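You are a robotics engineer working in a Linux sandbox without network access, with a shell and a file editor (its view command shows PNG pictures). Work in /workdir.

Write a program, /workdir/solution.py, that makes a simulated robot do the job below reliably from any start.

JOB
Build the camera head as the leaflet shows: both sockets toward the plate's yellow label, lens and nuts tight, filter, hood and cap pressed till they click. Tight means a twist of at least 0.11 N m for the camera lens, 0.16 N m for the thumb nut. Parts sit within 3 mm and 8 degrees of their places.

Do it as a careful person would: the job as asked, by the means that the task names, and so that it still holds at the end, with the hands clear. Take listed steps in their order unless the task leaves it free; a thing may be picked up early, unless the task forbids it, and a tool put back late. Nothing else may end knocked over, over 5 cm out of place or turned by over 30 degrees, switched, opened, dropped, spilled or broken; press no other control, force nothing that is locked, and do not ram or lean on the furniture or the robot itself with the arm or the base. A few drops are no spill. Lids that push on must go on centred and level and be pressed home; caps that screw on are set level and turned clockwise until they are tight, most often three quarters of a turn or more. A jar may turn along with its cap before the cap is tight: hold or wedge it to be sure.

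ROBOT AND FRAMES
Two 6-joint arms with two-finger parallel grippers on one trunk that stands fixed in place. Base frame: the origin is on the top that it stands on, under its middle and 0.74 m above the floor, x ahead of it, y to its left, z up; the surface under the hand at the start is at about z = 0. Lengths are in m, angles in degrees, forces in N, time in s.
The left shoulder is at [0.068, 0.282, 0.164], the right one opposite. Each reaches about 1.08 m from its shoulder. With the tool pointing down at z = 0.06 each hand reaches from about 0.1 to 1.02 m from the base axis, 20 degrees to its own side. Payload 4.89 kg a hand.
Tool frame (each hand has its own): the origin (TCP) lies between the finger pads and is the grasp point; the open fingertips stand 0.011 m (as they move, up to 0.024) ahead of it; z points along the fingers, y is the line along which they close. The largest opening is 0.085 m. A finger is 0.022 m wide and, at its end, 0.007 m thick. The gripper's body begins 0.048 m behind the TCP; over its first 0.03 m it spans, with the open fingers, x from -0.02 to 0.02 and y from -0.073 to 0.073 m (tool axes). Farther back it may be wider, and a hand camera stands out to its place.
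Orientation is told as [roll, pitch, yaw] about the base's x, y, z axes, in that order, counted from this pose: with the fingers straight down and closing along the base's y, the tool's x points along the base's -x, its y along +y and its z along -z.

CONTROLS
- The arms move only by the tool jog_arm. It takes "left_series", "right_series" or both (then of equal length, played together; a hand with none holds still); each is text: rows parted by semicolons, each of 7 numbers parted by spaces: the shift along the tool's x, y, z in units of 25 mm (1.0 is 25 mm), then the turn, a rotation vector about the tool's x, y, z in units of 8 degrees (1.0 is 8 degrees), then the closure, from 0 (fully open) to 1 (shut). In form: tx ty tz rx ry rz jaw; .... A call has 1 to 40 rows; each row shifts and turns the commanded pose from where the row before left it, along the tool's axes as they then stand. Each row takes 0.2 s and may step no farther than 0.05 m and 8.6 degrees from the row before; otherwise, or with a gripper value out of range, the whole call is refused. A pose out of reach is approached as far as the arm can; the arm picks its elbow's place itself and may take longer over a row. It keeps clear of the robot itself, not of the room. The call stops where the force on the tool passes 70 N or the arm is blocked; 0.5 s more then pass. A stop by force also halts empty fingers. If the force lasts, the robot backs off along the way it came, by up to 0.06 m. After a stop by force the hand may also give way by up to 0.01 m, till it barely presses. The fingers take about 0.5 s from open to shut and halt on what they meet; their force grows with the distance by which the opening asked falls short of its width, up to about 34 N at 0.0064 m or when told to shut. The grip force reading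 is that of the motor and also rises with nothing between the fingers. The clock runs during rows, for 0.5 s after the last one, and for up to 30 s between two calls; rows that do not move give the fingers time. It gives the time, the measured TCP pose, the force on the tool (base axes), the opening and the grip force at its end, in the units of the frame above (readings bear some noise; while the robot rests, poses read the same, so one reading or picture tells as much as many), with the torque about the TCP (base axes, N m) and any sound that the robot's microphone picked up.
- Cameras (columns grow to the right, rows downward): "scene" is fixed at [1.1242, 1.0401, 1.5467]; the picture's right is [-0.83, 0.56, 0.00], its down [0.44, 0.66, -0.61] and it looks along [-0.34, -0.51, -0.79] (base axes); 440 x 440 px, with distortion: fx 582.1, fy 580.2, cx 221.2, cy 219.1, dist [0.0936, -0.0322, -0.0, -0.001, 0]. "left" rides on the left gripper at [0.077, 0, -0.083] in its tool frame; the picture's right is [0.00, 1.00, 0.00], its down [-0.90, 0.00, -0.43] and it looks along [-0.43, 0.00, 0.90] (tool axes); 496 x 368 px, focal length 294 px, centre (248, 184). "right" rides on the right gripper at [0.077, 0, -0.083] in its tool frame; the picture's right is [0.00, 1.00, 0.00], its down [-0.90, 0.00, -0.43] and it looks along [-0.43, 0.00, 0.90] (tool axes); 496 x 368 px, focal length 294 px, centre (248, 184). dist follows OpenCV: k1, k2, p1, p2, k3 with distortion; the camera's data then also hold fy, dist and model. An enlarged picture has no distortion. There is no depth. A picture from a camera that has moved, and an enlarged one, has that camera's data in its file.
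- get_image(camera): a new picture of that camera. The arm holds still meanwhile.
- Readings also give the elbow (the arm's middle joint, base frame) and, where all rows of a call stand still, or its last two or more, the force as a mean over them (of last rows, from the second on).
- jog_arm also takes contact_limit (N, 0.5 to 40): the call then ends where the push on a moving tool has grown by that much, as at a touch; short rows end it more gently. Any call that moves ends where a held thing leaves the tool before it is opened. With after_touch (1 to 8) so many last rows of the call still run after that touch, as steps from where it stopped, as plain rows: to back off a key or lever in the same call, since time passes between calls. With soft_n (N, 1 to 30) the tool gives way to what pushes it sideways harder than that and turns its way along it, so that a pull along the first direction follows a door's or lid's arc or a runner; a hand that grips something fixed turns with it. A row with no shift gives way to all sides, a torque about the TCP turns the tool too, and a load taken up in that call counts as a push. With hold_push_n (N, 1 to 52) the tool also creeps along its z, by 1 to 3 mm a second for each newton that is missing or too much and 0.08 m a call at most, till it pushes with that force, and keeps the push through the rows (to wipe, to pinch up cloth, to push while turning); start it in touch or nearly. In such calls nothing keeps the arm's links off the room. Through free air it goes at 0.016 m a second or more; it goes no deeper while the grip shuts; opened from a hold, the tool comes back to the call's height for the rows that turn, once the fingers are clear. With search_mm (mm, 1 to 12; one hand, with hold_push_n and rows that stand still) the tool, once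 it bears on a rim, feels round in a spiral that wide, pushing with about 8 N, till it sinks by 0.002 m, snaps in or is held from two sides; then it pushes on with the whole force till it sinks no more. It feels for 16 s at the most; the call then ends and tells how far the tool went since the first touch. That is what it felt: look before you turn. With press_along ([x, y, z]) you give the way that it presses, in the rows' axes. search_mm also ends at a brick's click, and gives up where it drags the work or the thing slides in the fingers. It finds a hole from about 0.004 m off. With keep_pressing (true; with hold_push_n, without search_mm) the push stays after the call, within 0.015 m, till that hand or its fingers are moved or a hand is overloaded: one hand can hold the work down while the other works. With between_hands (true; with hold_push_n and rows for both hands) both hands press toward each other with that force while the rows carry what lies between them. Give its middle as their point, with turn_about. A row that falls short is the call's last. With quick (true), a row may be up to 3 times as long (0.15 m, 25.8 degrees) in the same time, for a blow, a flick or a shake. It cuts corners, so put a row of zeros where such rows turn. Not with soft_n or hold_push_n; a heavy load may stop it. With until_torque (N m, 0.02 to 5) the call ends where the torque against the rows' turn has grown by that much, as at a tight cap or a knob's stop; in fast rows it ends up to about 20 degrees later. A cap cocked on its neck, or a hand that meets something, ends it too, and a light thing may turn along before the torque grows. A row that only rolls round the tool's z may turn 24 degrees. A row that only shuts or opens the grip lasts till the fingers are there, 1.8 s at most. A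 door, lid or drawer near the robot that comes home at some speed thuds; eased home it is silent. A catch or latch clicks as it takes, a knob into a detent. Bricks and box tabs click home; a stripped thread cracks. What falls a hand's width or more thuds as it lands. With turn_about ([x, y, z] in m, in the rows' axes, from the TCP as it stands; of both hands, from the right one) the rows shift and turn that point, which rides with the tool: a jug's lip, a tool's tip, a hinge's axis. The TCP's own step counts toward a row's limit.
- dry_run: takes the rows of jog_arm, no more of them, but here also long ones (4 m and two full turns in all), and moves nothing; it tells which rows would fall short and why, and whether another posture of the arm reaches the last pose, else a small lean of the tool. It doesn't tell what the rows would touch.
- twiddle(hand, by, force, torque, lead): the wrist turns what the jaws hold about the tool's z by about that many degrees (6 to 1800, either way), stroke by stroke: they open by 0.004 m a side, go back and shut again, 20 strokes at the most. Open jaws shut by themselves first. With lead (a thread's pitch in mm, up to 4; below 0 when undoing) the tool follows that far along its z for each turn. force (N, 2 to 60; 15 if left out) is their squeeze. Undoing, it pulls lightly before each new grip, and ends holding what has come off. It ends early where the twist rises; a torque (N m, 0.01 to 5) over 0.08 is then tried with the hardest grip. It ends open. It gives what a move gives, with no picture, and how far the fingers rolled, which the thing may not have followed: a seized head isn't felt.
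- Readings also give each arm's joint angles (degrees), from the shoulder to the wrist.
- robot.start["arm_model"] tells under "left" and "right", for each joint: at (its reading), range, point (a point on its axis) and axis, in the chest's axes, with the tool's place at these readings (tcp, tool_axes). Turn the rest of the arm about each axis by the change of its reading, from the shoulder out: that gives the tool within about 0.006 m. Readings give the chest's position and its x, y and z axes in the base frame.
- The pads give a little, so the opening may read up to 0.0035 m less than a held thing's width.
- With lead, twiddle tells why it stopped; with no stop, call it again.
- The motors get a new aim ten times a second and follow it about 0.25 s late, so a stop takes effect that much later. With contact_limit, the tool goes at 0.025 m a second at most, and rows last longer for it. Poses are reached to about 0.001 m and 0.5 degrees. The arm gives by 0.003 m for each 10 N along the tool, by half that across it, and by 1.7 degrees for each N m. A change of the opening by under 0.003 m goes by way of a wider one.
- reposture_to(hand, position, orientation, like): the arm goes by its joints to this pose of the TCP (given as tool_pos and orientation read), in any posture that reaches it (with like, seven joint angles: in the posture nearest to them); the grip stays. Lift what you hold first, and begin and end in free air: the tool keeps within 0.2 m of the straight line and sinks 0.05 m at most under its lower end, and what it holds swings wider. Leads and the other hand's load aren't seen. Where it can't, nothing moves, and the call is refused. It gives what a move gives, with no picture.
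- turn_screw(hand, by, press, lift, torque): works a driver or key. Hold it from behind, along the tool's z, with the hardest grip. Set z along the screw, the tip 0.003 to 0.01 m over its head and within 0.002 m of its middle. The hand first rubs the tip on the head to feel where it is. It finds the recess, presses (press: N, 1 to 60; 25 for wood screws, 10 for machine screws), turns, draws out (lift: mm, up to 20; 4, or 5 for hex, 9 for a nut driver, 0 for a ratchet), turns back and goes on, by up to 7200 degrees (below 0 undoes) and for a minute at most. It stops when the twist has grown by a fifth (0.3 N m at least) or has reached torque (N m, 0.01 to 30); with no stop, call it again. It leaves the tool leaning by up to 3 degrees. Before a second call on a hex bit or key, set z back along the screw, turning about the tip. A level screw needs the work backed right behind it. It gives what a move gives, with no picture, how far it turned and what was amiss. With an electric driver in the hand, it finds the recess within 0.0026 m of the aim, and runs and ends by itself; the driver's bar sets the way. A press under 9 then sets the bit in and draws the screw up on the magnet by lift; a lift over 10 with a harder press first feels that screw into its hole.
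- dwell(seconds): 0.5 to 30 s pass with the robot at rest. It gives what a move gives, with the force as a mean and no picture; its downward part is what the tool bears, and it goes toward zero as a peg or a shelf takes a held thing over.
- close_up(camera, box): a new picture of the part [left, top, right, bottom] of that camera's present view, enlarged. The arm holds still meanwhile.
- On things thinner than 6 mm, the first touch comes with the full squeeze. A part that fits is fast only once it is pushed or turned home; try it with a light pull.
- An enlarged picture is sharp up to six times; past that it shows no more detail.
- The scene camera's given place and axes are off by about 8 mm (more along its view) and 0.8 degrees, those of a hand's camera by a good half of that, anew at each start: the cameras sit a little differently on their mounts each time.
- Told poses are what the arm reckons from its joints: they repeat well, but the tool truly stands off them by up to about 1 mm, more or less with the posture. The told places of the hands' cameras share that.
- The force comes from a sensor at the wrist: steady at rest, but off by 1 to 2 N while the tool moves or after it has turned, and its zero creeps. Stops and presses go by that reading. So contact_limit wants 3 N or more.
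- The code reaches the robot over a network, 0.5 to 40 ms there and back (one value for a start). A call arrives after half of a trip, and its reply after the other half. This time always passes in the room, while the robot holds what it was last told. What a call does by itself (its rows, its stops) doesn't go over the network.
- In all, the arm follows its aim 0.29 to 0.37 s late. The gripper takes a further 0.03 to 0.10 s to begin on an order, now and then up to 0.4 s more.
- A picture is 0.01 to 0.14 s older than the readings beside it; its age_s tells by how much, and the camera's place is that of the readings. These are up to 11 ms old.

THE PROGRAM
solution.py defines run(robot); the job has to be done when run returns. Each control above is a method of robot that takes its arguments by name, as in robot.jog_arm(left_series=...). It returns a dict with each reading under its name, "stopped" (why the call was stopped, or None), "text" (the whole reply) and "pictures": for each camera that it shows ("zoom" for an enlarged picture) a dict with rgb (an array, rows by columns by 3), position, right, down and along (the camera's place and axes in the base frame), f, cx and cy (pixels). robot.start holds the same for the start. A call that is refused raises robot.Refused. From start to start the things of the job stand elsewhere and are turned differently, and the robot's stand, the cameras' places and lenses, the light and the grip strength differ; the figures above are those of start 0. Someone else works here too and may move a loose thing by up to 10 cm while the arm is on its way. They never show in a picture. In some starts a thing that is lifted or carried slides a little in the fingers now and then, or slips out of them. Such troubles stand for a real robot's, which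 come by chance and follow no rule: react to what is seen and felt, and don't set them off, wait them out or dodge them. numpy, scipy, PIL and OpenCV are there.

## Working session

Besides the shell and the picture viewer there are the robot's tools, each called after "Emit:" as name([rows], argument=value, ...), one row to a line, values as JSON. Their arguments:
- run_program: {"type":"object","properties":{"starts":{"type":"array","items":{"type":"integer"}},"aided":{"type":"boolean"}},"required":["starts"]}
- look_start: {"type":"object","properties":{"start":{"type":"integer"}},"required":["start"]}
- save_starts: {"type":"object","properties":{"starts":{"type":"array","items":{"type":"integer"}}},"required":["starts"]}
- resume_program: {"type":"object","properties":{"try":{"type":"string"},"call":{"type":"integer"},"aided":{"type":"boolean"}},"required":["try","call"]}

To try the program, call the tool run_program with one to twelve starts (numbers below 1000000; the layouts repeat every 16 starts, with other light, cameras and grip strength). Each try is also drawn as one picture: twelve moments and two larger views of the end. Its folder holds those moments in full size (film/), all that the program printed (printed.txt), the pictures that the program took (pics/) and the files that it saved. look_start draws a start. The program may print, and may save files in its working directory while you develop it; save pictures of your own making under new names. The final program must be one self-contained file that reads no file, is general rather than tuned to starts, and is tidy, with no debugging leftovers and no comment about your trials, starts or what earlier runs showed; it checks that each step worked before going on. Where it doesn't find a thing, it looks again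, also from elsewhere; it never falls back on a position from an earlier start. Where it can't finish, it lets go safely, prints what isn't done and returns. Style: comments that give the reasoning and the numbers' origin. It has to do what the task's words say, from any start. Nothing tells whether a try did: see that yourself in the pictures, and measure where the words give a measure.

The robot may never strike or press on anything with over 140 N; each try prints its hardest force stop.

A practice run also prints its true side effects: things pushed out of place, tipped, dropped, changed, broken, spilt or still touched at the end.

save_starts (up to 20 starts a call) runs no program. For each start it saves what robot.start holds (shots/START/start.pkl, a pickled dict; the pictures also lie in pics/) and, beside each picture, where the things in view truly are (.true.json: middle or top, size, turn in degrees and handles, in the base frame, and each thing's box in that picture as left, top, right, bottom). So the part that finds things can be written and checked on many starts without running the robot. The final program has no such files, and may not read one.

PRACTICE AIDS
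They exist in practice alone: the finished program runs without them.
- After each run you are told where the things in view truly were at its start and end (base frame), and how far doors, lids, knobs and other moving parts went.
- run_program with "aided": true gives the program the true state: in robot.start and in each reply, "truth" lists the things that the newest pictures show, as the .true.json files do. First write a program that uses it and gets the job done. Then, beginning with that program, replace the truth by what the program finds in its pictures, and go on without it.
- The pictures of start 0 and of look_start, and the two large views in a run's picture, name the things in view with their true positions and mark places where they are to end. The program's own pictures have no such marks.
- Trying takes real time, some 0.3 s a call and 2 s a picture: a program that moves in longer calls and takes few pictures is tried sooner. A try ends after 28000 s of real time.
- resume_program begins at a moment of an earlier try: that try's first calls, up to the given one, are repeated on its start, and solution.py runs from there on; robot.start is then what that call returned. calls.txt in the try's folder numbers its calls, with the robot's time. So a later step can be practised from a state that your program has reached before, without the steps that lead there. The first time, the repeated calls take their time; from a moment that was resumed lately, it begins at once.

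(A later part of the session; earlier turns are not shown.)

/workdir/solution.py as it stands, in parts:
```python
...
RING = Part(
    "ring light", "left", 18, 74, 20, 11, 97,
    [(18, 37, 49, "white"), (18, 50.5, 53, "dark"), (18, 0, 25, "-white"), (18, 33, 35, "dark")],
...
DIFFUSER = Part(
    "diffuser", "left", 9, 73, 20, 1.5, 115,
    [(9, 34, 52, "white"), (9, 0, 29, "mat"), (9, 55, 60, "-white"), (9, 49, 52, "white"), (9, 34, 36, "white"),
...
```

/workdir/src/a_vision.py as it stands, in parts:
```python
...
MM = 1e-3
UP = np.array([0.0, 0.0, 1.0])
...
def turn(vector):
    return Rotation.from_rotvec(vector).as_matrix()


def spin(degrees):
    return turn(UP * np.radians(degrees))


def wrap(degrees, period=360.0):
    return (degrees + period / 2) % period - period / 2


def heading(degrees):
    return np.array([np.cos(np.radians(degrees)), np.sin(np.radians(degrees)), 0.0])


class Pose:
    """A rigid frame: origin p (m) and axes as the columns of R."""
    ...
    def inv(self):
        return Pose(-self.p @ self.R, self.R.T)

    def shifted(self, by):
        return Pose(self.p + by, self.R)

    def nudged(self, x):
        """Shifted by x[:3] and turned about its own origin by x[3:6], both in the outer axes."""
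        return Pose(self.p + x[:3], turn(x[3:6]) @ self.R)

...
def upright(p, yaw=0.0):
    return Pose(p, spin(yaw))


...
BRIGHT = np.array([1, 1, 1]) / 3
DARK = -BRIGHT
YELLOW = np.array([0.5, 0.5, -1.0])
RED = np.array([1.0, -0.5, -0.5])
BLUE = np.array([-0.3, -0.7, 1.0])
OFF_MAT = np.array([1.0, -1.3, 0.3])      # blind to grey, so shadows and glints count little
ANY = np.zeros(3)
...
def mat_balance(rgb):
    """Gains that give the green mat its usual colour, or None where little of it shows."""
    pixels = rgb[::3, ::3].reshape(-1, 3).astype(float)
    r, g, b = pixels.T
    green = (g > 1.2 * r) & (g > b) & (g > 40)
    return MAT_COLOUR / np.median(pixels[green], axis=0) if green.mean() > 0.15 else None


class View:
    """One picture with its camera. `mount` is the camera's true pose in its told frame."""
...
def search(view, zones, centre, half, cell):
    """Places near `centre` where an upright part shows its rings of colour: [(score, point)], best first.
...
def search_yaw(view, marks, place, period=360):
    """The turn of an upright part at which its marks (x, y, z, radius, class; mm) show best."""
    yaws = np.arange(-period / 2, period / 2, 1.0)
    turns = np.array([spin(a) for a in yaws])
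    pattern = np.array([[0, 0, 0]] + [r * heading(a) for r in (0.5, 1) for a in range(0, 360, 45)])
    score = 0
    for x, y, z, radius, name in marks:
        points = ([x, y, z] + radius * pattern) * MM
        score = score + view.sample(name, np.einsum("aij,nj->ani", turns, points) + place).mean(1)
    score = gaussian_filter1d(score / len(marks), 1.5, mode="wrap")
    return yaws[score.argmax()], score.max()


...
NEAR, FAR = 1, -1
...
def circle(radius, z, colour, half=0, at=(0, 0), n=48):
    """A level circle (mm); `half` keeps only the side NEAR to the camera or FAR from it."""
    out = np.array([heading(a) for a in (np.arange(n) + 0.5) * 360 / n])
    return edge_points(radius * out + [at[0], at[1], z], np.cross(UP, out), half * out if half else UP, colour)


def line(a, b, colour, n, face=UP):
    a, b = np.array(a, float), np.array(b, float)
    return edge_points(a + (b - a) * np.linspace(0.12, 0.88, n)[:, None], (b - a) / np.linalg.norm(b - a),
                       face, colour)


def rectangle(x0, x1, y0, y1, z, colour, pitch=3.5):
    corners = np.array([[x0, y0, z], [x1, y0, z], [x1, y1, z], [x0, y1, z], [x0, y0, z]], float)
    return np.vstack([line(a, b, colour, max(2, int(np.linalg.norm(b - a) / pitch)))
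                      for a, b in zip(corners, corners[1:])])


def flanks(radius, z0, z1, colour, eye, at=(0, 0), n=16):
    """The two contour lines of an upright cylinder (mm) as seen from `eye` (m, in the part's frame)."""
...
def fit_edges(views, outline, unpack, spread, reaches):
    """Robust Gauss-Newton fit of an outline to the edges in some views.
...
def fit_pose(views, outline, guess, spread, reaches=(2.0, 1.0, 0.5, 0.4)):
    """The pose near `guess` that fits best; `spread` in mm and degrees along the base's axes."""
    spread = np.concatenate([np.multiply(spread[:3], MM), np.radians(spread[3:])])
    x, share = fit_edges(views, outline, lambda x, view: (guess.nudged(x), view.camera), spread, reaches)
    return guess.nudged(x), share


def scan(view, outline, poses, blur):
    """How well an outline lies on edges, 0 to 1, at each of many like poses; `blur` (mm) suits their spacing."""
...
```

View /workdir/dev/m.png

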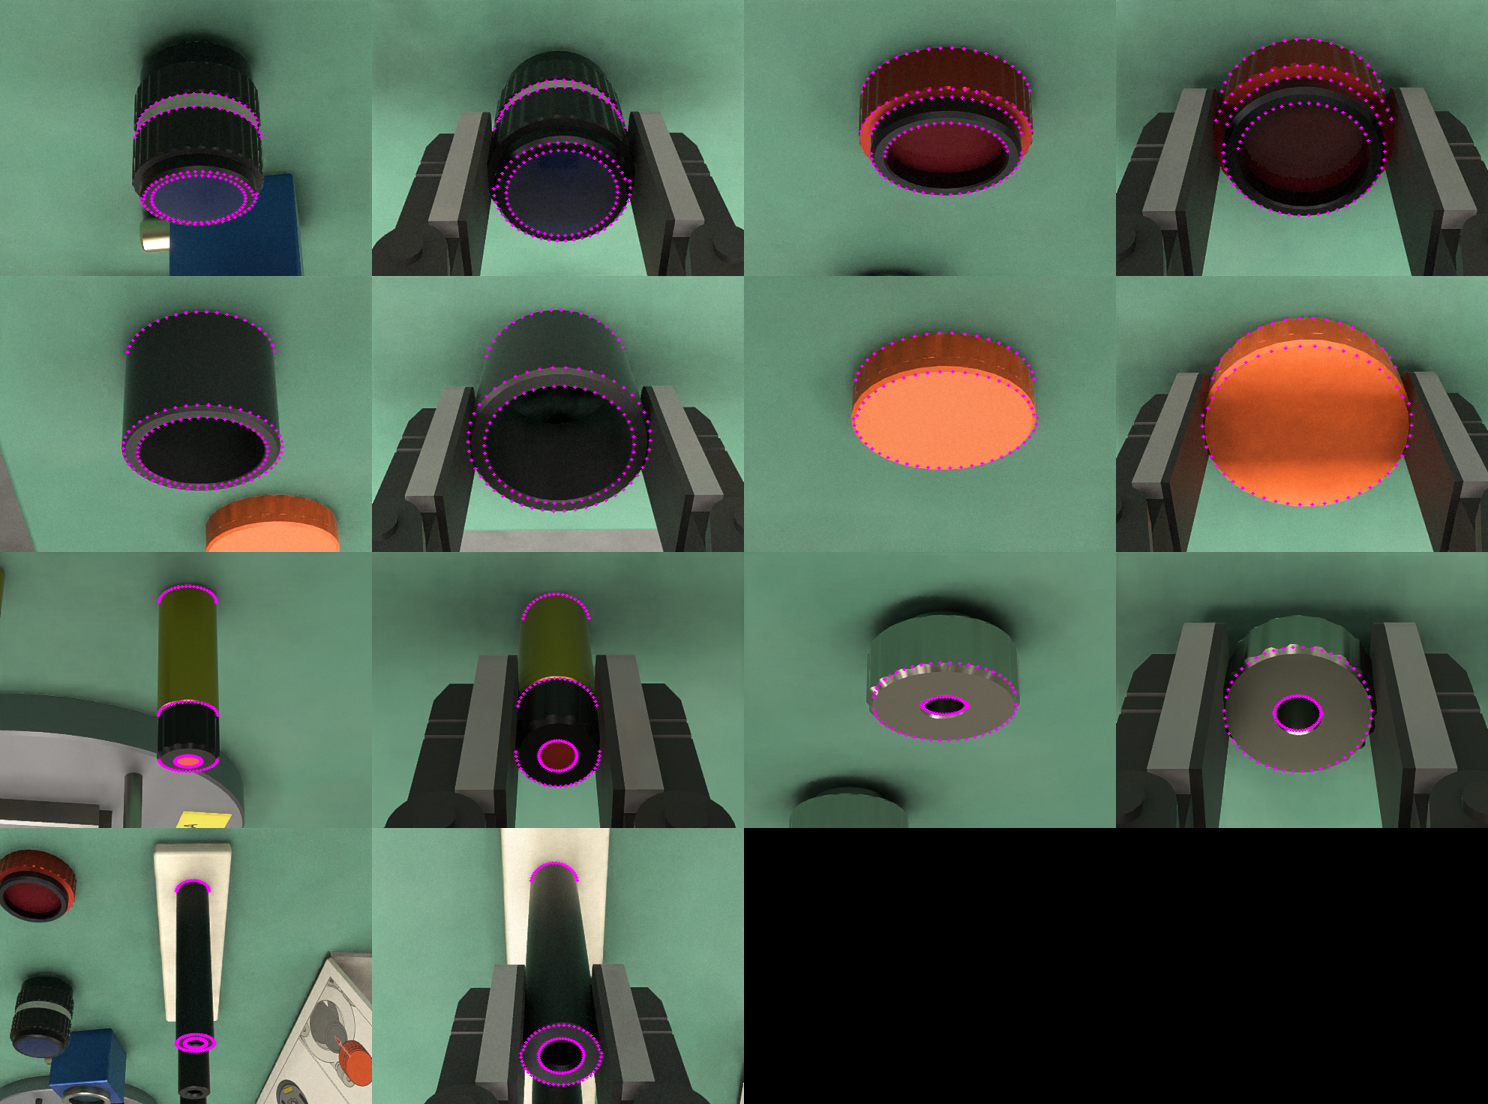

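```bash
cd /workdir && cat > src/b_parts.py <<'EOF'


# ---------------------------------------------------------------- the parts
# Sizes are in mm, measured in the hand cameras' pictures and by touch. A part's frame has its
# origin in the middle of its foot and x toward its socket; the plate's x points at the label.

STUDS = [63 * MM * heading(a) for a in (60, 180, 300)]
CUPS = [63 * MM * heading(a) for a in (120, 240)]
WALL = 42.05 * MM         # where flat 22 mm pads centre on the wall (radii 33 and 53) of the two rings

LABEL = rectangle(53.1, 71.15, -27, 27, 14.1, YELLOW)
RIM = circle(79.9, 13, OFF_MAT, n=72)
NEST = np.vstack([rectangle(*box, 22, BRIGHT) for box in (
    (-27.5, -23.8, -22.5, 22.5), (-22.5, 22.5, 23.8, 27.5), (-22.5, 22.5, -27.5, -23.8),
    (23.8, 27.5, 8.9, 22.5), (23.8, 27.5, -22.5, -8.9))])


def lugs(radius, z, colour):
    return [circle(radius, z, colour, at=stud[:2] / MM, n=20) for stud in STUDS]


@dataclass(eq=False)
class Part:
    name: str
    height: float
    radius: float         # of its footprint
    zones: list           # see search()
    edges: list
    wall: tuple = None    # radius, from, to and colour of a cylinder whose contour is fitted too
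    marks: list = None    # see search_yaw(); only where its turn matters
    period: float = 360   # of its symmetry, in degrees
    stand: float = 0      # the height that it waits on
    width: float = 0      # between the fingers
    tips: float = 0       # the fingertips' height over its foot when it is held
    entry: float = 0      # its foot's height where it first can meet its seat
    seat: float = 0       # its foot's height in the finished head
    torque: float = 0     # N m, if it is screwed on
    rim: float = None     # the opening at which the fingertips bear on its top, if it clicks on

    def outline(self, eye):
        return np.vstack(self.edges + ([flanks(*self.wall, eye)] if self.wall else []))


PLATE = Part(
    "plate", 14, 80, [(14, 68, 78, "-mat"), (14, 30, 50, "pale"), (14, 70, 78, "pale"), (0, 84, 92, "mat")],
    [LABEL, RIM], marks=[(62, y, 14, 6, "yellow") for y in (-21, -10, 0, 10, 21)])
CAMERA = Part(
    "camera", 48, 31, [(42, 19, 22, "blue"), (48, 14, 17, "-mat"), (48, 0, 12, "-blue"), (42, 32, 36, "-blue")],
    [rectangle(-21.4, 21.4, -21.4, 21.4, 41.8, BLUE), circle(17.45, 47.6, -BLUE), circle(13.7, 48, ANY)],
    marks=[(x, y, 42, 2.5, "blue") for x in (-18, 18) for y in (-18, 18)] + [(30, 0, 16, 4, "-mat")],
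    width=44, tips=22, entry=22, seat=14)
LENS = Part(
    "lens", 45, 18,
    [(45, 13.5, 17, "black"), (45, 0, 12, "-mat"), (45, 0, 12, "-red"), (45, 0, 12, "-black"), (42, 20, 24, "-black")],
    [circle(15.45, 44.2, DARK, FAR), circle(12.5, 45.2, BLUE), circle(17.6, 27.3, DARK, NEAR),
     circle(16.85, 22.5, BRIGHT, NEAR)],
    width=36, tips=28, entry=62, seat=58, torque=0.11)
FILTER = Part(
    "filter", 16, 19.5, [(11, 17, 19, "red"), (16, 14, 16, "dark"), (16, 0, 12, "-mat"), (11, 21.5, 25, "-red")],
    [circle(19.4, 0, RED, NEAR), circle(16.6, 15, DARK, FAR), circle(16.85, 11.1, -RED, NEAR),
     circle(13.7, 15.6, RED, NEAR)],
    width=39, tips=2.5, entry=103, seat=98, rim=24)
LASER = Part(
    "laser", 46, 7.5, [(46, 0, 2.5, "red"), (46, 4.5, 7, "dark"), (46, 4.5, 9, "-red")],
    [circle(3.1, 46.1, RED, n=32), circle(7, 0.2, YELLOW, NEAR, n=32), circle(6.9, 45.6, DARK, FAR, n=32),
     circle(7.15, 34, -YELLOW, NEAR, n=32)], wall=(7, 2, 32, YELLOW),
    width=15, tips=30, entry=32, seat=14)
TUBE = Part(
    "spacer", 83, 8, [(83, 0, 7.5, "black"), (83, 9.5, 13, "-black"), (0, 10, 16, "-black")],
    [circle(7.9, 82.7, ANY, FAR, n=32), circle(7.55, 82.8, BRIGHT, NEAR, n=32), circle(4.42, 83, DARK, n=32),
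     circle(8, 0.1, ANY, NEAR, n=32)], wall=(8, 2, 60, ANY),
    stand=8, width=16, tips=62, entry=131, seat=14)
RING = Part(
    "ring light", 18, 73, [(18, 37, 49, "white"), (18, 50.5, 53, "dark"), (18, 0, 25, "-white"), (18, 33, 35, "dark")],
    [circle(49.9, 18.3, BRIGHT, n=60), circle(35.7, 18.3, DARK), *lugs(4.6, 18.2, DARK), *lugs(9.5, 18, ANY),
     line((56, -11.75, 17.4), (73.3, -11.75, 17.4), ANY, 6), line((73.3, -11.75, 17.4), (73.3, 11.75, 17.4), ANY, 8),
     line((73.3, 11.75, 17.4), (56, 11.75, 17.4), ANY, 6)],
    marks=[(*(s[:2] / MM), 18, 7, "black") for s in STUDS] + [(65, y, 17, 5, "black") for y in (-6, 6)],
    width=21, tips=6, entry=131, seat=97)
DIFFUSER = Part(
    "diffuser", 9, 73,
    [(9, 34, 52, "white"), (9, 0, 29, "mat"), (9, 55, 60, "-white"), (9, 49, 52, "white"), (9, 34, 36, "white"),
     (9, 55, 60, "-black")],
    [circle(52.9, 8.5, BRIGHT, n=60), circle(32.75, 8.3, DARK), *lugs(3.55, 8.4, DARK), *lugs(9.45, 9, BRIGHT)],
    marks=[(*(s[:2] / MM), 9, 8, "white") for s in STUDS], period=120,
    width=21, tips=1.5, entry=131, seat=115)
NUT = Part(
    "nut", 14, 12.5, [(14, 5, 11, "pale"), (14, 0, 2.5, "dark"), (14, 14, 18, "mat")],
    [circle(11.55, 14, ANY), circle(3.75, 14, ANY, n=24)],
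    width=25, tips=2.5, entry=131, seat=124, torque=0.16)
HOOD = Part(
    "hood", 32, 21.5,
    [(32, 18, 21, "black"), (32, 0, 15, "dark"), (32, 0, 15, "-blue"), (32, 23, 27, "-black"), (32, 18, 21, "grey")],
    [circle(21.5, 31, DARK, FAR), circle(21.5, 0.2, ANY, NEAR), circle(17.5, 32, DARK), circle(21.5, 31, BRIGHT, NEAR)],
    width=43, tips=18, entry=114, seat=110, rim=32)
CAP = Part(
    "cap", 12, 25.5, [(12, 0, 23, "red"), (12, 0, 23, "-dark"), (12, 20, 24, "red"), (12, 27, 31, "-red")],
    [circle(25.45, 11, RED, FAR, n=60), circle(25.45, 0.1, RED, NEAR, n=60), circle(25.4, 11, BRIGHT, NEAR, n=60)],
    width=51, tips=2, entry=142, seat=132, rim=24)

# The leaflet's steps: each part with its place on the plate.
MIDDLE = np.zeros(3)
STEPS = ([(CAMERA, MIDDLE), (LENS, MIDDLE), (FILTER, MIDDLE)] + [(LASER, cup) for cup in CUPS]
         + [(TUBE, stud) for stud in STUDS] + [(RING, MIDDLE), (DIFFUSER, MIDDLE)]
         + [(NUT, stud) for stud in STUDS] + [(HOOD, MIDDLE), (CAP, MIDDLE)])


def grid(*axes):
    return np.stack(np.meshgrid(*axes, indexing="ij"), -1).reshape(-1, len(axes))


def span(low, high, step):
    return np.arange(low, high + step / 2, step)


def settle(view, part, guess, half=3.0):
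    """Fits an upright part within `half` mm of a guess, at the guess's height: (pose, share of its outline)."""
    poses = [guess.shifted([x * MM, y * MM, 0]) for x, y in grid(*[span(-half, half, 0.75)] * 2)]
    guess = poses[scan(view, part.outline, poses, 0.5).argmax()]
    spread = (2, 2, 0.1, 0.05, 0.05, 5 if part.marks else 0.01)
    return fit_pose([view], part.outline, guess, spread, (3, 1.5, 0.7, 0.5) if part.marks else (1, 0.5, 0.4))


def sight(view, part, near, half, yaw=None):
    """The best fit of a part that stands near a point: (pose, quality from 0 to 1)."""
    best = None, 0.0
    for score, place in search(view, part.zones, near, half, max(0.5, part.radius / 40) * MM)[:2]:
        turned = yaw if yaw is not None else search_yaw(view, part.marks, place, part.period) if part.marks else 0
        pose, share = settle(view, part, upright(place, turned))
        best = max(best, (pose, np.sqrt(score * share)), key=lambda found: found[1])
    return best
EOF
python3 - <<'EOF'
s=open('/workdir/src/a_vision.py').read()
s=s.replace('''    score = gaussian_filter1d(score / len(marks), 1.5, mode="wrap")
    return yaws[score.argmax()], score.max()''','''    return yaws[gaussian_filter1d(score, 1.5, mode="wrap").argmax()]''')
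open('/workdir/src/a_vision.py','w').write(s)
EOF
cat > src/c_hand.py <<'EOF'


# ---------------------------------------------------------------- the hands

FINGERS_DOWN = np.diag([-1.0, 1.0, -1.0])
_LEAN = np.radians(25.5)                  # the hand camera's told place and axes in the tool frame
HAND_CAMERA = Pose([0.077, 0, -0.083], [[0, -np.cos(_LEAN), -np.sin(_LEAN)], [1, 0, 0],
                                        [0, -np.sin(_LEAN), np.cos(_LEAN)]])
WRIST_END = 172.0                         # degrees either way; the joint itself ends at 175
SHUT = 1.0


def tool(p, yaw=0.0):
    """A tool pose with the fingers straight down."""
    return Pose(p, spin(yaw) @ FINGERS_DOWN)


def tool_yaw(pose):
    return Pose(R=pose.R @ FINGERS_DOWN).yaw


def closure(opening):
    """The jaw value for an opening in mm."""
    return float(np.clip(1 - opening / 85, 0, 1))


def tip_ahead(opening):
    """How far (mm) the fingertips stand ahead of the TCP: each finger swings on a 57 mm link."""
    return np.sqrt(57.15 ** 2 - (opening / 2 - 5.4) ** 2) - 32.6


class Hand:
    def __init__(self, robot, side, readings):
        self.robot, self.side, self.readings = robot, side, readings
        self.sign = 1 if side == "left" else -1
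        self.jaw = closure(self.opening)
        self.mount = Pose()
        self.offsets = []
        self.gains = np.ones(3)
        self.heard = ""
        self.focal, self.size = 294.0, np.array([496, 368])

    def read(self, name):
        return np.array(self.readings[f"{self.side}_{name}"], float)

    def call(self, control, **arguments):
        reply = getattr(self.robot, control)(**arguments)
        self.readings.update(reply)
        self.heard += "".join(line for line in reply["text"].splitlines() if line.startswith("heard"))
        return reply

    @property
    def pose(self):
        """The tool's pose in the frame of the pictures, from which the readings stand off by up to 1 mm."""
        R = Rotation.from_euler("xyz", self.read("orientation"), degrees=True).as_matrix()
        return Pose(self.read("tool_pos") + (np.median(self.offsets[-9:], 0) if self.offsets else 0), R @ FINGERS_DOWN)

    @property
    def opening(self):
        return float(self.read("opening")) / MM

    def azimuth(self, p):
        """The heading of the arm's plane with the TCP at p; the wrist lies 0.134 m beside that plane."""
        dx, dy = p[0] - 0.06, p[1] - 0.42 * self.sign
        return np.degrees(np.arctan2(dy, dx) + self.sign * np.arcsin(min(1, 0.134 / np.hypot(dx, dy))))

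    def wrist(self, pose):
        """The last joint's angle at a pose, counter-clockwise from above."""
        return wrap(tool_yaw(pose) - self.azimuth(pose.p))

    def rows(self, start, goal, step, jaw):
        """Rows along the straight line, turning the way that the wrist's range allows."""
        roll = tool_yaw(goal) - tool_yaw(start)
        needed = self.wrist(goal) + self.azimuth(goal.p) - self.wrist(start) - self.azimuth(start.p)
        roll += 360 * round((needed - roll) / 360)
        lean = Rotation.from_matrix(start.R.T @ spin(-roll) @ goal.R).as_rotvec()
        n = int(max(np.linalg.norm(goal.p - start.p) / step, np.hypot(roll, np.degrees(np.linalg.norm(lean))) / 8)) + 1
        poses = [Pose(start.p + (goal.p - start.p) * t, spin(roll * t) @ start.R @ turn(lean * t))
                 for t in np.linspace(0, 1, n + 1)]
        steps = [a.inv() @ b for a, b in zip(poses, poses[1:])]
        return [[*(d.p / 0.025), *(Rotation.from_matrix(d.R).as_rotvec(degrees=True) / 8), jaw] for d in steps]

    def jog(self, rows, **options):
        """Plays rows; returns why they were stopped, or None."""
        for first in range(0, len(rows), 40):
            some = rows[first:first + 40]
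            text = ";".join(" ".join(f"{v:.5f}" for v in row) for row in some)
            stopped = self.call("jog_arm", **{f"{self.side}_series": text}, **options)["stopped"]
            self.jaw = some[-1][6]
            if stopped:
                return stopped

    def move(self, *goals, step=0.04, jaw=None, **options):
        """Goes through the goals in straight lines."""
        path, jaw = [self.pose, *goals], self.jaw if jaw is None else jaw
        return self.jog([row for a, b in zip(path, path[1:]) for row in self.rows(a, b, step, jaw)], **options)

    def still(self, n=1, jaw=None, **options):
        return self.jog([[0] * 6 + [self.jaw if jaw is None else jaw]] * n, **options)

    def look(self, at=None, size=None):
        """A picture from this hand; with `at`, enlarged to show about `size` (mm) round that point."""
        if at is None:
            picture = self.call("get_image", camera=self.side)["pictures"][self.side]
            self.focal, self.size = picture["f"], np.array(picture["rgb"].shape[1::-1])
        else:
            d = (self.pose @ HAND_CAMERA @ self.mount).inv()(at)
            half = self.size / 2 / np.clip(self.size[1] * np.linalg.norm(d) / (self.focal * size * MM), 1.05, 6)
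            middle = np.clip(self.size / 2 + self.focal * d[:2] / d[2], half, self.size - half)
            box = [int(round(v)) for v in (*(middle - half), *(middle + half))]
            picture = self.call("close_up", camera=self.side, box=box)["pictures"]["zoom"]
        gains = mat_balance(picture["rgb"])
        self.gains = self.gains if gains is None else gains
        view = View(picture, self.gains, self.mount)
        self.offsets.append((view.told @ HAND_CAMERA.inv()).p - self.read("tool_pos"))
        return view

    def look_at(self, part, pose, margin=22):
        return self.look(pose(UP * 0.6 * part.height * MM), 2 * part.radius + part.height / 2 + margin)
EOF
cat > src/d_cal.py <<'EOF'


# ---------------------------------------------------------------- the hand cameras' true places

def vantage(x, y, z):
    """The tool pose that puts the hand camera at a point, with the fingers tipped out of the way below it."""
    R = turn([0, np.radians(16), 0]) @ FINGERS_DOWN
    return Pose(np.array([x, y, z]) - R @ HAND_CAMERA.p, R)


def calibrate(hand, plate):
    """Fits the camera's mount and the plate together to four views of the empty plate.

    Turning the wrist between the views tells an error of the mount from one of the plate's place.
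    Returns the plate's pose, or None if the views do not agree on it.
    """
    outline = np.vstack([LABEL, RIM, NEST])
    views, poses = [], []
    for yaw, x, y, z in ((0, 0, 70, 200), (-100, 10, 0, 180), (80, 10, 0, 180), (0, 10, -40, 180)):
        yaw, y = yaw * hand.sign, y * hand.sign
        hand.move(tool(plate.p * [1, 1, 0] + spin(yaw) @ [x, y, z] * MM, yaw))
        view = hand.look_at(PLATE, plate, 18)
        guess, _ = sight(view, PLATE, plate.p * [1, 1, 0], 0.03)
        if guess is None:
            return None
        pose, _ = fit_pose([view], PLATE.outline, guess, (5, 5, 8, 1, 1, 3), (5, 3, 1.5))
        pose, _ = fit_pose([view], lambda eye: outline, pose, (5, 5, 8, 1, 1, 3), (1.5, 1, 0.7))
        views.append(view)
        poses.append(pose)
    start = upright(poses[0].p * [1, 1, 0], poses[0].yaw)
    corners = np.array([0.07 * heading(a) + 0.014 * UP for a in range(0, 360, 90)])
    # The mount is off by some 6 mm and 0.6 degrees; the plate lies flat on the table.
    spread = np.array([6 * MM] * 3 + [np.radians(0.6)] * 3 + [0.02, 0.02, 0.7 * MM, 0.002, 0.002, 0.05])

    def mismatch(x):
        mount = Pose().nudged(x[:6])
        errors = [((view.told @ mount @ view.camera.inv() @ pose)(corners) - start.nudged(x[6:])(corners)).ravel()
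                  for view, pose in zip(views, poses)]
        return np.concatenate(errors + [0.5 * MM * x / spread]) / MM

    rough = least_squares(mismatch, np.zeros(12), x_scale=spread).x
    mount, start = Pose().nudged(rough[:6]), start.nudged(rough[6:])
    x, share = fit_edges(views, lambda eye: outline,
                         lambda x, view: (start.nudged(x[6:]), view.told @ mount.nudged(x[:6])), spread, (2, 1, 0.7))
    log("calibrate", hand.side, mount.nudged(x[:6]), start.nudged(x[6:]), share)
    if share < 0.75:
        return None
    hand.mount, plate = mount.nudged(x[:6]), start.nudged(x[6:])
    return upright(plate.p * [1, 1, 0], plate.yaw)
EOF
cat > dev/dbg.py <<'EOF'


def _f(a):
    if isinstance(a, Pose):
        return f"<{(a.p/MM).round(1).tolist()} r{Rotation.from_matrix(a.R).as_rotvec(degrees=True).round(1).tolist()}>"
    if isinstance(a, np.ndarray): return str(a.round(2).tolist())
    if isinstance(a, (float, np.floating)): return f"{a:.2f}"
    if isinstance(a, (list, tuple)): return "(" + " ".join(_f(b) for b in a) + ")"
    return str(a)
_state = {"n": 0, "t": 0}
def log(*a): print(f"  [{_state['n']} {_state['t']}]", *[_f(b) for b in a])
_call = Hand.call
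def call(self, control, **arguments):
    r = _call(self, control, **arguments)
    _state["n"] += 1; _state["t"] = r["t"]
    if "truth" in r: _state["truth"] = r["truth"]
    extra = [l for l in r["text"].split("\n") if l.startswith(("heard", "stopped", "fingers", "row", "note", "fell"))]
    if control not in ("get_image", "close_up"):
        opt = {k: v for k, v in arguments.items() if not k.endswith("series")}
        p = self.pose
        print(f"    ({_state['n']} {r['t']}) {self.side[0]} {control[:3]}{opt if opt else ''} p={_f((p.p/MM).round(1))} o={_f(self.read('orientation'))} F={_f(self.read('ft_force'))} w={self.opening:.1f}", " | ".join(e[:110] for e in extra))
    return r
Hand.call = call
EOF
cat > dev/x6.py <<'EOF'
def run(robot):
    rd=dict(robot.start)
    L=Hand(robot,'left',rd);R=Hand(robot,'right',rd)
    L.move(vantage(0.49,0.40,0.5));R.move(vantage(0.49,-0.14,0.5))
    v=R.look();L.look()
    c=search(v,PLATE.zones,np.array([.5,.1,0]),0.2,0.003)
    plate,q=sight(R.look_at(PLATE,upright(c[0][1]),50),PLATE,c[0][1],0.03);log('plate',plate,q)
    T=[t for t in R.call('get_image',camera='scene')['truth']]
    NM={'inspection camera':CAMERA,'camera lens':LENS,'lens filter':FILTER,'lens hood':HOOD,'lens cap':CAP,'spacer tube':TUBE,'line laser':LASER,'thumb nut':NUT,'ring light':RING,'diffuser ring':DIFFUSER}
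    for h in (L,R):
        calibrate(h,plate)
        h.move(vantage(0.49,0.40 if h is L else -0.14,0.5))
        h.look()
        log('offsets',np.mean(h.offsets,0)/MM,np.std(h.offsets,0)/MM)
        for t in T:
            if t['name'] in NM and (t['centre'][1]>0.1)==(h is L):
                h.look_at(NM[t['name']],upright([*t['centre'][:2],0]),40)
EOF
cat src/a_vision.py src/b_parts.py src/c_hand.py src/d_cal.py dev/dbg.py dev/x6.py > solution.py; python3 -c "exec(open('/workdir/solution.py').read())"
```

```text
(no output)
```

Emit:
run_program(starts=[0,3,5,6,9,12], aided=true)

```text
start 0: the program crashed; ended at 3 s after 3 calls; force stops 0; side effects: none; picture: runs/012_start0/film.png
truly, at the start (base frame, m): head plate middle [0.511, 0.132, 0.065], turned 91.0 degrees; inspection camera middle [0.42, -0.025, 0.024], turned 128.0 degrees; line laser middle [0.624, 0.244, 0.023], turned 63.0 degrees; line laser middle [0.562, 0.301, 0.023], turned 67.0 degrees; spacer tube middle [0.4, -0.225, 0.05], turned 90.0 degrees; spacer tube middle [0.4, -0.17, 0.05], turned 90.0 degrees; spacer tube middle [0.4, -0.115, 0.05], turned 90.0 degrees; ring light middle [0.42, 0.299, 0.009], turned 94.0 degrees; diffuser ring middle [0.388, 0.503, 0.005], turned 79.0 degrees; camera lens middle [0.512, -0.047, 0.023], turned 58.0 degrees; lens filter middle [0.483, -0.242, 0.008], turned 69.0 degrees; lens hood middle [0.551, -0.174, 0.016], turned 107.0 degrees; lens cap middle [0.635, -0.024, 0.006], turned 68.0 degrees; thumb nut middle [0.642, 0.349, 0.007], turned 65.0 degrees; thumb nut middle [0.504, 0.46, 0.007], turned 110.0 degrees; thumb nut middle [0.578, 0.416, 0.007], turned 79.0 degrees
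truly, at the end (base frame, m): head plate middle [0.511, 0.132, 0.065], turned 91.0 degrees; inspection camera middle [0.42, -0.025, 0.024], turned 128.0 degrees; line laser middle [0.624, 0.244, 0.023], turned 63.0 degrees; line laser middle [0.562, 0.301, 0.023], turned 67.0 degrees; spacer tube middle [0.4, -0.225, 0.05], turned 90.0 degrees; spacer tube middle [0.4, -0.17, 0.05], turned 90.0 degrees; spacer tube middle [0.4, -0.115, 0.05], turned 90.0 degrees; ring light middle [0.42, 0.299, 0.009], turned 94.0 degrees; diffuser ring middle [0.388, 0.503, 0.005], turned 79.0 degrees; camera lens middle [0.512, -0.047, 0.023], turned 58.0 degrees; lens filter middle [0.483, -0.242, 0.008], turned 69.0 degrees; lens hood middle [0.551, -0.174, 0.016], turned 107.0 degrees; lens cap middle [0.635, -0.024, 0.006], turned 68.0 degrees; thumb nut middle [0.642, 0.349, 0.007], turned 65.0 degrees; thumb nut middle [0.504, 0.46, 0.007], turned 110.0 degrees; thumb nut middle [0.578, 0.416, 0.007], turned 79.0 degrees
    (1 1.7) l jog p=[541.2, 400.5, 398.7] o=[-0.1, 15.8, -0.1] F=[-0.7, 0.4, 0.3] w=85.2 
    (2 3.2) r jog p=[541.2, -139.9, 398.8] o=[-0.1, 15.7, 0.0] F=[0.1, 0.2, -0.6] w=85.2 
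Traceback (most recent call last):
  File "solution.py", line 634, in run
    v=R.look();L.look()
  File "solution.py", line 542, in look
    picture = self.call("get_image", camera=self.side)["pictures"][self.side]
              ~~~~~~~~~^^^^^^^^^^^^^^^^^^^^^^^^^^^^^^^
  File "solution.py", line 621, in call
    _state["n"] += 1; _state["t"] = r["t"]
                                    ~^^^^^
KeyError: 't'

start 3: the program crashed; ended at 3 s after 3 calls; force stops 0; side effects: none; picture: runs/012_start3/film.png
truly, at the start (base frame, m): head plate middle [0.49, 0.109, 0.065], turned 114.0 degrees; inspection camera middle [0.465, -0.054, 0.024], turned 98.0 degrees; line laser middle [0.634, 0.258, 0.023], turned 88.0 degrees; line laser middle [0.652, 0.218, 0.023], turned 54.0 degrees; spacer tube middle [0.4, -0.225, 0.05], turned 90.0 degrees; spacer tube middle [0.4, -0.17, 0.05], turned 90.0 degrees; spacer tube middle [0.4, -0.115, 0.05], turned 90.0 degrees; ring light middle [0.471, 0.307, 0.009], turned 80.0 degrees; diffuser ring middle [0.473, 0.509, 0.005], turned 87.0 degrees; camera lens middle [0.508, -0.14, 0.023], turned 74.0 degrees; lens filter middle [0.527, -0.268, 0.008], turned 106.0 degrees; lens hood middle [0.597, -0.205, 0.016], turned 117.0 degrees; lens cap middle [0.557, -0.058, 0.006], turned 68.0 degrees; thumb nut middle [0.656, 0.362, 0.007], turned 104.0 degrees; thumb nut middle [0.594, 0.373, 0.007], turned 76.0 degrees; thumb nut middle [0.603, 0.514, 0.007], turned 68.0 degrees
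truly, at the end (base frame, m): head plate middle [0.49, 0.109, 0.065], turned 114.0 degrees; inspection camera middle [0.465, -0.054, 0.024], turned 98.0 degrees; line laser middle [0.634, 0.258, 0.023], turned 88.0 degrees; line laser middle [0.652, 0.218, 0.023], turned 54.0 degrees; spacer tube middle [0.4, -0.225, 0.05], turned 90.0 degrees; spacer tube middle [0.4, -0.17, 0.05], turned 90.0 degrees; spacer tube middle [0.4, -0.115, 0.05], turned 90.0 degrees; ring light middle [0.471, 0.307, 0.009], turned 80.0 degrees; diffuser ring middle [0.473, 0.509, 0.005], turned 87.0 degrees; camera lens middle [0.508, -0.14, 0.023], turned 74.0 degrees; lens filter middle [0.527, -0.268, 0.008], turned 106.0 degrees; lens hood middle [0.597, -0.205, 0.016], turned 117.0 degrees; lens cap middle [0.557, -0.058, 0.006], turned 68.0 degrees; thumb nut middle [0.656, 0.362, 0.007], turned 104.0 degrees; thumb nut middle [0.594, 0.373, 0.007], turned 76.0 degrees; thumb nut middle [0.603, 0.514, 0.007], turned 68.0 degrees
    (1 1.5) l jog p=[540.3, 399.8, 399.4] o=[0.1, 15.6, 0.0] F=[-0.1, -0.5, -0.3] w=85.0 
    (2 3.0) r jog p=[541.0, -140.0, 398.3] o=[0.2, 15.8, 0.0] F=[-0.4, 0.8, -0.4] w=85.0 
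Traceback (most recent call last):
  File "solution.py", line 634, in run
    v=R.look();L.look()
  File "solution.py", line 542, in look
    picture = self.call("get_image", camera=self.side)["pictures"][self.side]
              ~~~~~~~~~^^^^^^^^^^^^^^^^^^^^^^^^^^^^^^^
  File "solution.py", line 621, in call
    _state["n"] += 1; _state["t"] = r["t"]
                                    ~^^^^^
KeyError: 't'

start 5: the program crashed; ended at 3 s after 3 calls; force stops 0; side effects: none; picture: runs/012_start5/film.png
truly, at the start (base frame, m): head plate middle [0.49, 0.08, 0.065], turned 103.0 degrees; inspection camera middle [0.498, -0.097, 0.024], turned 101.0 degrees; line laser middle [0.618, 0.172, 0.023], turned 84.0 degrees; line laser middle [0.619, 0.209, 0.023], turned 123.0 degrees; spacer tube middle [0.4, -0.225, 0.05], turned 90.0 degrees; spacer tube middle [0.4, -0.17, 0.05], turned 90.0 degrees; spacer tube middle [0.4, -0.115, 0.05], turned 90.0 degrees; ring light middle [0.422, 0.266, 0.009], turned 95.0 degrees; diffuser ring middle [0.356, 0.488, 0.005], turned 56.0 degrees; camera lens middle [0.49, -0.161, 0.023], turned 83.0 degrees; lens filter middle [0.495, -0.233, 0.008], turned 57.0 degrees; lens hood middle [0.63, -0.187, 0.016], turned 93.0 degrees; lens cap middle [0.633, -0.034, 0.006], turned 80.0 degrees; thumb nut middle [0.598, 0.316, 0.007], turned 59.0 degrees; thumb nut middle [0.523, 0.463, 0.007], turned 100.0 degrees; thumb nut middle [0.648, 0.396, 0.007], turned 77.0 degrees
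truly, at the end (base frame, m): head plate middle [0.49, 0.08, 0.065], turned 103.0 degrees; inspection camera middle [0.498, -0.097, 0.024], turned 101.0 degrees; line laser middle [0.618, 0.172, 0.023], turned 84.0 degrees; line laser middle [0.619, 0.209, 0.023], turned 123.0 degrees; spacer tube middle [0.4, -0.225, 0.05], turned 90.0 degrees; spacer tube middle [0.4, -0.17, 0.05], turned 90.0 degrees; spacer tube middle [0.4, -0.115, 0.05], turned 90.0 degrees; ring light middle [0.422, 0.266, 0.009], turned 95.0 degrees; diffuser ring middle [0.356, 0.488, 0.005], turned 56.0 degrees; camera lens middle [0.49, -0.161, 0.023], turned 83.0 degrees; lens filter middle [0.495, -0.233, 0.008], turned 57.0 degrees; lens hood middle [0.63, -0.187, 0.016], turned 93.0 degrees; lens cap middle [0.633, -0.034, 0.006], turned 80.0 degrees; thumb nut middle [0.598, 0.316, 0.007], turned 59.0 degrees; thumb nut middle [0.523, 0.463, 0.007], turned 100.0 degrees; thumb nut middle [0.648, 0.396, 0.007], turned 77.0 degrees
    (1 1.5) l jog p=[540.8, 399.9, 399.5] o=[0.0, 15.7, 0.0] F=[0.0, -0.9, 0.7] w=85.2 
    (2 3.3) r jog p=[540.6, -140.1, 398.9] o=[0.2, 15.8, 0.1] F=[0.0, -0.1, -0.6] w=85.2 
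Traceback (most recent call last):
  File "solution.py", line 634, in run
    v=R.look();L.look()
  File "solution.py", line 542, in look
    picture = self.call("get_image", camera=self.side)["pictures"][self.side]
              ~~~~~~~~~^^^^^^^^^^^^^^^^^^^^^^^^^^^^^^^
  File "solution.py", line 621, in call
    _state["n"] += 1; _state["t"] = r["t"]
                                    ~^^^^^
KeyError: 't'

start 6: the program crashed; ended at 3 s after 3 calls; force stops 0; side effects: none; picture: runs/012_start6/film.png
truly, at the start (base frame, m): head plate middle [0.53, 0.095, 0.065], turned 72.0 degrees; inspection camera middle [0.463, -0.064, 0.024], turned 130.0 degrees; line laser middle [0.582, 0.233, 0.023], turned 87.0 degrees; line laser middle [0.496, 0.375, 0.023], turned 123.0 degrees; spacer tube middle [0.4, -0.225, 0.05], turned 90.0 degrees; spacer tube middle [0.4, -0.17, 0.05], turned 90.0 degrees; spacer tube middle [0.4, -0.115, 0.05], turned 90.0 degrees; ring light middle [0.417, 0.279, 0.009], turned 92.0 degrees; diffuser ring middle [0.482, 0.504, 0.005], turned 92.0 degrees; camera lens middle [0.525, -0.184, 0.023], turned 76.0 degrees; lens filter middle [0.563, -0.277, 0.008], turned 54.0 degrees; lens hood middle [0.643, -0.219, 0.016], turned 72.0 degrees; lens cap middle [0.593, -0.087, 0.006], turned 98.0 degrees; thumb nut middle [0.645, 0.332, 0.007], turned 83.0 degrees; thumb nut middle [0.6, 0.425, 0.007], turned 117.0 degrees; thumb nut middle [0.547, 0.335, 0.007], turned 106.0 degrees
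truly, at the end (base frame, m): head plate middle [0.53, 0.095, 0.065], turned 72.0 degrees; inspection camera middle [0.463, -0.064, 0.024], turned 130.0 degrees; line laser middle [0.582, 0.233, 0.023], turned 87.0 degrees; line laser middle [0.496, 0.375, 0.023], turned 123.0 degrees; spacer tube middle [0.4, -0.225, 0.05], turned 90.0 degrees; spacer tube middle [0.4, -0.17, 0.05], turned 90.0 degrees; spacer tube middle [0.4, -0.115, 0.05], turned 90.0 degrees; ring light middle [0.417, 0.279, 0.009], turned 92.0 degrees; diffuser ring middle [0.482, 0.504, 0.005], turned 92.0 degrees; camera lens middle [0.525, -0.184, 0.023], turned 76.0 degrees; lens filter middle [0.563, -0.277, 0.008], turned 54.0 degrees; lens hood middle [0.643, -0.219, 0.016], turned 72.0 degrees; lens cap middle [0.593, -0.087, 0.006], turned 98.0 degrees; thumb nut middle [0.645, 0.332, 0.007], turned 83.0 degrees; thumb nut middle [0.6, 0.425, 0.007], turned 117.0 degrees; thumb nut middle [0.547, 0.335, 0.007], turned 106.0 degrees
    (1 1.8) l jog p=[541.5, 400.0, 399.1] o=[-0.2, 15.9, -0.1] F=[0.0, 0.0, -1.9] w=85.3 
    (2 3.3) r jog p=[540.3, -140.1, 398.9] o=[-0.2, 15.8, -0.1] F=[-0.3, 0.1, 0.2] w=85.3 
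Traceback (most recent call last):
  File "solution.py", line 634, in run
    v=R.look();L.look()
  File "solution.py", line 542, in look
    picture = self.call("get_image", camera=self.side)["pictures"][self.side]
              ~~~~~~~~~^^^^^^^^^^^^^^^^^^^^^^^^^^^^^^^
  File "solution.py", line 621, in call
    _state["n"] += 1; _state["t"] = r["t"]
                                    ~^^^^^
KeyError: 't'

start 9: the program crashed; ended at 3 s after 3 calls; force stops 0; side effects: none; picture: runs/012_start9/film.png
truly, at the start (base frame, m): head plate middle [0.463, 0.076, 0.065], turned 100.0 degrees; inspection camera middle [0.473, -0.081, 0.024], turned 122.0 degrees; line laser middle [0.582, 0.209, 0.023], turned 87.0 degrees; line laser middle [0.636, 0.234, 0.023], turned 75.0 degrees; spacer tube middle [0.4, -0.225, 0.05], turned 90.0 degrees; spacer tube middle [0.4, -0.17, 0.05], turned 90.0 degrees; spacer tube middle [0.4, -0.115, 0.05], turned 90.0 degrees; ring light middle [0.465, 0.288, 0.009], turned 107.0 degrees; diffuser ring middle [0.47, 0.498, 0.005], turned 101.0 degrees; camera lens middle [0.455, -0.189, 0.023], turned 82.0 degrees; lens filter middle [0.538, -0.27, 0.008], turned 93.0 degrees; lens hood middle [0.646, -0.225, 0.016], turned 117.0 degrees; lens cap middle [0.577, -0.124, 0.006], turned 101.0 degrees; thumb nut middle [0.625, 0.284, 0.007], turned 98.0 degrees; thumb nut middle [0.612, 0.43, 0.007], turned 110.0 degrees; thumb nut middle [0.654, 0.477, 0.007], turned 90.0 degrees
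truly, at the end (base frame, m): head plate middle [0.463, 0.076, 0.065], turned 100.0 degrees; inspection camera middle [0.473, -0.081, 0.024], turned 122.0 degrees; line laser middle [0.582, 0.209, 0.023], turned 87.0 degrees; line laser middle [0.636, 0.234, 0.023], turned 75.0 degrees; spacer tube middle [0.4, -0.225, 0.05], turned 90.0 degrees; spacer tube middle [0.4, -0.17, 0.05], turned 90.0 degrees; spacer tube middle [0.4, -0.115, 0.05], turned 90.0 degrees; ring light middle [0.465, 0.288, 0.009], turned 107.0 degrees; diffuser ring middle [0.47, 0.498, 0.005], turned 101.0 degrees; camera lens middle [0.455, -0.189, 0.023], turned 82.0 degrees; lens filter middle [0.538, -0.27, 0.008], turned 93.0 degrees; lens hood middle [0.646, -0.225, 0.016], turned 117.0 degrees; lens cap middle [0.577, -0.124, 0.006], turned 101.0 degrees; thumb nut middle [0.625, 0.284, 0.007], turned 98.0 degrees; thumb nut middle [0.612, 0.43, 0.007], turned 110.0 degrees; thumb nut middle [0.654, 0.477, 0.007], turned 90.0 degrees
    (1 1.7) l jog p=[541.0, 400.4, 398.8] o=[-0.1, 16.0, 0.0] F=[-0.3, 1.2, 0.6] w=85.1 
    (2 3.1) r jog p=[540.7, -139.9, 398.9] o=[-0.1, 15.6, 0.1] F=[0.3, 0.6, -1.0] w=85.1 
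Traceback (most recent call last):
  File "solution.py", line 634, in run
    v=R.look();L.look()
  File "solution.py", line 542, in look
    picture = self.call("get_image", camera=self.side)["pictures"][self.side]
              ~~~~~~~~~^^^^^^^^^^^^^^^^^^^^^^^^^^^^^^^
  File "solution.py", line 621, in call
    _state["n"] += 1; _state["t"] = r["t"]
                                    ~^^^^^
KeyError: 't'

start 12: the program crashed; ended at 3 s after 3 calls; force stops 0; side effects: none; picture: runs/012_start12/film.png
truly, at the start (base frame, m): head plate middle [0.474, 0.071, 0.065], turned 92.0 degrees; inspection camera middle [0.505, -0.072, 0.024], turned 131.0 degrees; line laser middle [0.626, 0.149, 0.023], turned 83.0 degrees; line laser middle [0.648, 0.27, 0.023], turned 72.0 degrees; spacer tube middle [0.4, -0.225, 0.05], turned 90.0 degrees; spacer tube middle [0.4, -0.17, 0.05], turned 90.0 degrees; spacer tube middle [0.4, -0.115, 0.05], turned 90.0 degrees; ring light middle [0.487, 0.272, 0.009], turned 110.0 degrees; diffuser ring middle [0.455, 0.473, 0.005], turned 91.0 degrees; camera lens middle [0.491, -0.166, 0.023], turned 78.0 degrees; lens filter middle [0.506, -0.258, 0.008], turned 73.0 degrees; lens hood middle [0.582, -0.183, 0.016], turned 81.0 degrees; lens cap middle [0.655, -0.083, 0.006], turned 93.0 degrees; thumb nut middle [0.61, 0.369, 0.007], turned 112.0 degrees; thumb nut middle [0.594, 0.425, 0.007], turned 80.0 degrees; thumb nut middle [0.659, 0.414, 0.007], turned 84.0 degrees
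truly, at the end (base frame, m): head plate middle [0.474, 0.071, 0.065], turned 92.0 degrees; inspection camera middle [0.505, -0.072, 0.024], turned 131.0 degrees; line laser middle [0.626, 0.149, 0.023], turned 83.0 degrees; line laser middle [0.648, 0.27, 0.023], turned 72.0 degrees; spacer tube middle [0.4, -0.225, 0.05], turned 90.0 degrees; spacer tube middle [0.4, -0.17, 0.05], turned 90.0 degrees; spacer tube middle [0.4, -0.115, 0.05], turned 90.0 degrees; ring light middle [0.487, 0.272, 0.009], turned 110.0 degrees; diffuser ring middle [0.455, 0.473, 0.005], turned 91.0 degrees; camera lens middle [0.491, -0.166, 0.023], turned 78.0 degrees; lens filter middle [0.506, -0.258, 0.008], turned 73.0 degrees; lens hood middle [0.582, -0.183, 0.016], turned 81.0 degrees; lens cap middle [0.655, -0.083, 0.006], turned 93.0 degrees; thumb nut middle [0.61, 0.369, 0.007], turned 112.0 degrees; thumb nut middle [0.594, 0.425, 0.007], turned 80.0 degrees; thumb nut middle [0.659, 0.414, 0.007], turned 84.0 degrees
    (1 1.7) l jog p=[540.9, 400.1, 398.7] o=[-0.1, 15.7, 0.0] F=[0.9, 1.3, 0.3] w=85.0 
    (2 3.0) r jog p=[540.8, -139.7, 398.5] o=[0.0, 15.6, 0.0] F=[0.6, -0.6, -0.7] w=85.0 
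Traceback (most recent call last):
  File "solution.py", line 634, in run
    v=R.look();L.look()
  File "solution.py", line 542, in look
    picture = self.call("get_image", camera=self.side)["pictures"][self.side]
              ~~~~~~~~~^^^^^^^^^^^^^^^^^^^^^^^^^^^^^^^
  File "solution.py", line 621, in call
    _state["n"] += 1; _state["t"] = r["t"]
                                    ~^^^^^
KeyError: 't'
```

```bash
cd /workdir; ls runs; grep -h "^  \[" runs/01[2-7]*/printed.txt | cut -c1-200
```

```text
002_start1
003_start0
004_start14
005_start14
006_start14
007_start14
008_start14
009_start14
010_start14
011_start14
012_start0
012_start12
012_start3
012_start5
012_start6
012_start9
```

```bash
cd /workdir && python3 - <<'EOF'
s=open('dev/dbg.py').read()
s=s.replace('_state["t"] = r["t"]','_state["t"] = r.get("t", _state["t"])')
s=s.replace('def log(*a): print(f"  [{_state[\'n\']} {_state[\'t\']}]", *[_f(b) for b in a])','''def _w(*a):
    with open("log.txt", "a") as f: print(*a, file=f)
def log(*a): _w(f"[{_state['n']} {_state['t']}]", *[_f(b) for b in a])''')
s=s.replace('        print(f"    (','        _w(f"    (')
open('dev/dbg.py','w').write(s)
EOF
cat dev/dbg.py | sed -n 10,30p
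cat src/a_vision.py src/b_parts.py src/c_hand.py src/d_cal.py dev/dbg.py dev/x6.py > solution.py; python3 -c "exec(open('/workdir/solution.py').read())"
```

```text
_state = {"n": 0, "t": 0}
def _w(*a):
    with open("log.txt", "a") as f: print(*a, file=f)
def log(*a): _w(f"[{_state['n']} {_state['t']}]", *[_f(b) for b in a])
_call = Hand.call
def call(self, control, **arguments):
    r = _call(self, control, **arguments)
    _state["n"] += 1; _state["t"] = r.get("t", _state["t"])
    if "truth" in r: _state["truth"] = r["truth"]
    extra = [l for l in r["text"].split("\n") if l.startswith(("heard", "stopped", "fingers", "row", "note", "fell"))]
    if control not in ("get_image", "close_up"):
        opt = {k: v for k, v in arguments.items() if not k.endswith("series")}
        p = self.pose
        _w(f"    ({_state['n']} {r['t']}) {self.side[0]} {control[:3]}{opt if opt else ''} p={_f((p.p/MM).round(1))} o={_f(self.read('orientation'))} F={_f(self.read('ft_force'))} w={self.opening:.1f}", " | ".join(e[:110] for e in extra))
    return r
Hand.call = call
```

Emit:
run_program(starts=[5], aided=true)

```text
start 5: the program ran to its end; ended at 37 s after 41 calls; force stops 0; side effects: none; picture: runs/013_start5/film.png
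truly, at the start (base frame, m): head plate middle [0.49, 0.08, 0.065], turned 103.0 degrees; inspection camera middle [0.498, -0.097, 0.024], turned 101.0 degrees; line laser middle [0.618, 0.172, 0.023], turned 84.0 degrees; line laser middle [0.619, 0.209, 0.023], turned 123.0 degrees; spacer tube middle [0.4, -0.225, 0.05], turned 90.0 degrees; spacer tube middle [0.4, -0.17, 0.05], turned 90.0 degrees; spacer tube middle [0.4, -0.115, 0.05], turned 90.0 degrees; ring light middle [0.422, 0.266, 0.009], turned 95.0 degrees; diffuser ring middle [0.356, 0.488, 0.005], turned 56.0 degrees; camera lens middle [0.49, -0.161, 0.023], turned 83.0 degrees; lens filter middle [0.495, -0.233, 0.008], turned 57.0 degrees; lens hood middle [0.63, -0.187, 0.016], turned 93.0 degrees; lens cap middle [0.633, -0.034, 0.006], turned 80.0 degrees; thumb nut middle [0.598, 0.316, 0.007], turned 59.0 degrees; thumb nut middle [0.523, 0.463, 0.007], turned 100.0 degrees; thumb nut middle [0.648, 0.396, 0.007], turned 77.0 degrees
truly, at the end (base frame, m): head plate middle [0.49, 0.08, 0.065], turned 103.0 degrees; inspection camera middle [0.498, -0.097, 0.024], turned 101.0 degrees; line laser middle [0.618, 0.172, 0.023], turned 84.0 degrees; line laser middle [0.619, 0.209, 0.023], turned 123.0 degrees; spacer tube middle [0.4, -0.225, 0.05], turned 90.0 degrees; spacer tube middle [0.4, -0.17, 0.05], turned 90.0 degrees; spacer tube middle [0.4, -0.115, 0.05], turned 90.0 degrees; ring light middle [0.422, 0.266, 0.009], turned 95.0 degrees; diffuser ring middle [0.356, 0.488, 0.005], turned 56.0 degrees; camera lens middle [0.49, -0.161, 0.023], turned 83.0 degrees; lens filter middle [0.495, -0.233, 0.008], turned 57.0 degrees; lens hood middle [0.63, -0.187, 0.016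], turned 93.0 degrees; lens cap middle [0.633, -0.034, 0.006], turned 80.0 degrees; thumb nut middle [0.598, 0.316, 0.007], turned 59.0 degrees; thumb nut middle [0.523, 0.463, 0.007], turned 100.0 degrees; thumb nut middle [0.648, 0.396, 0.007], turned 77.0 degrees
```

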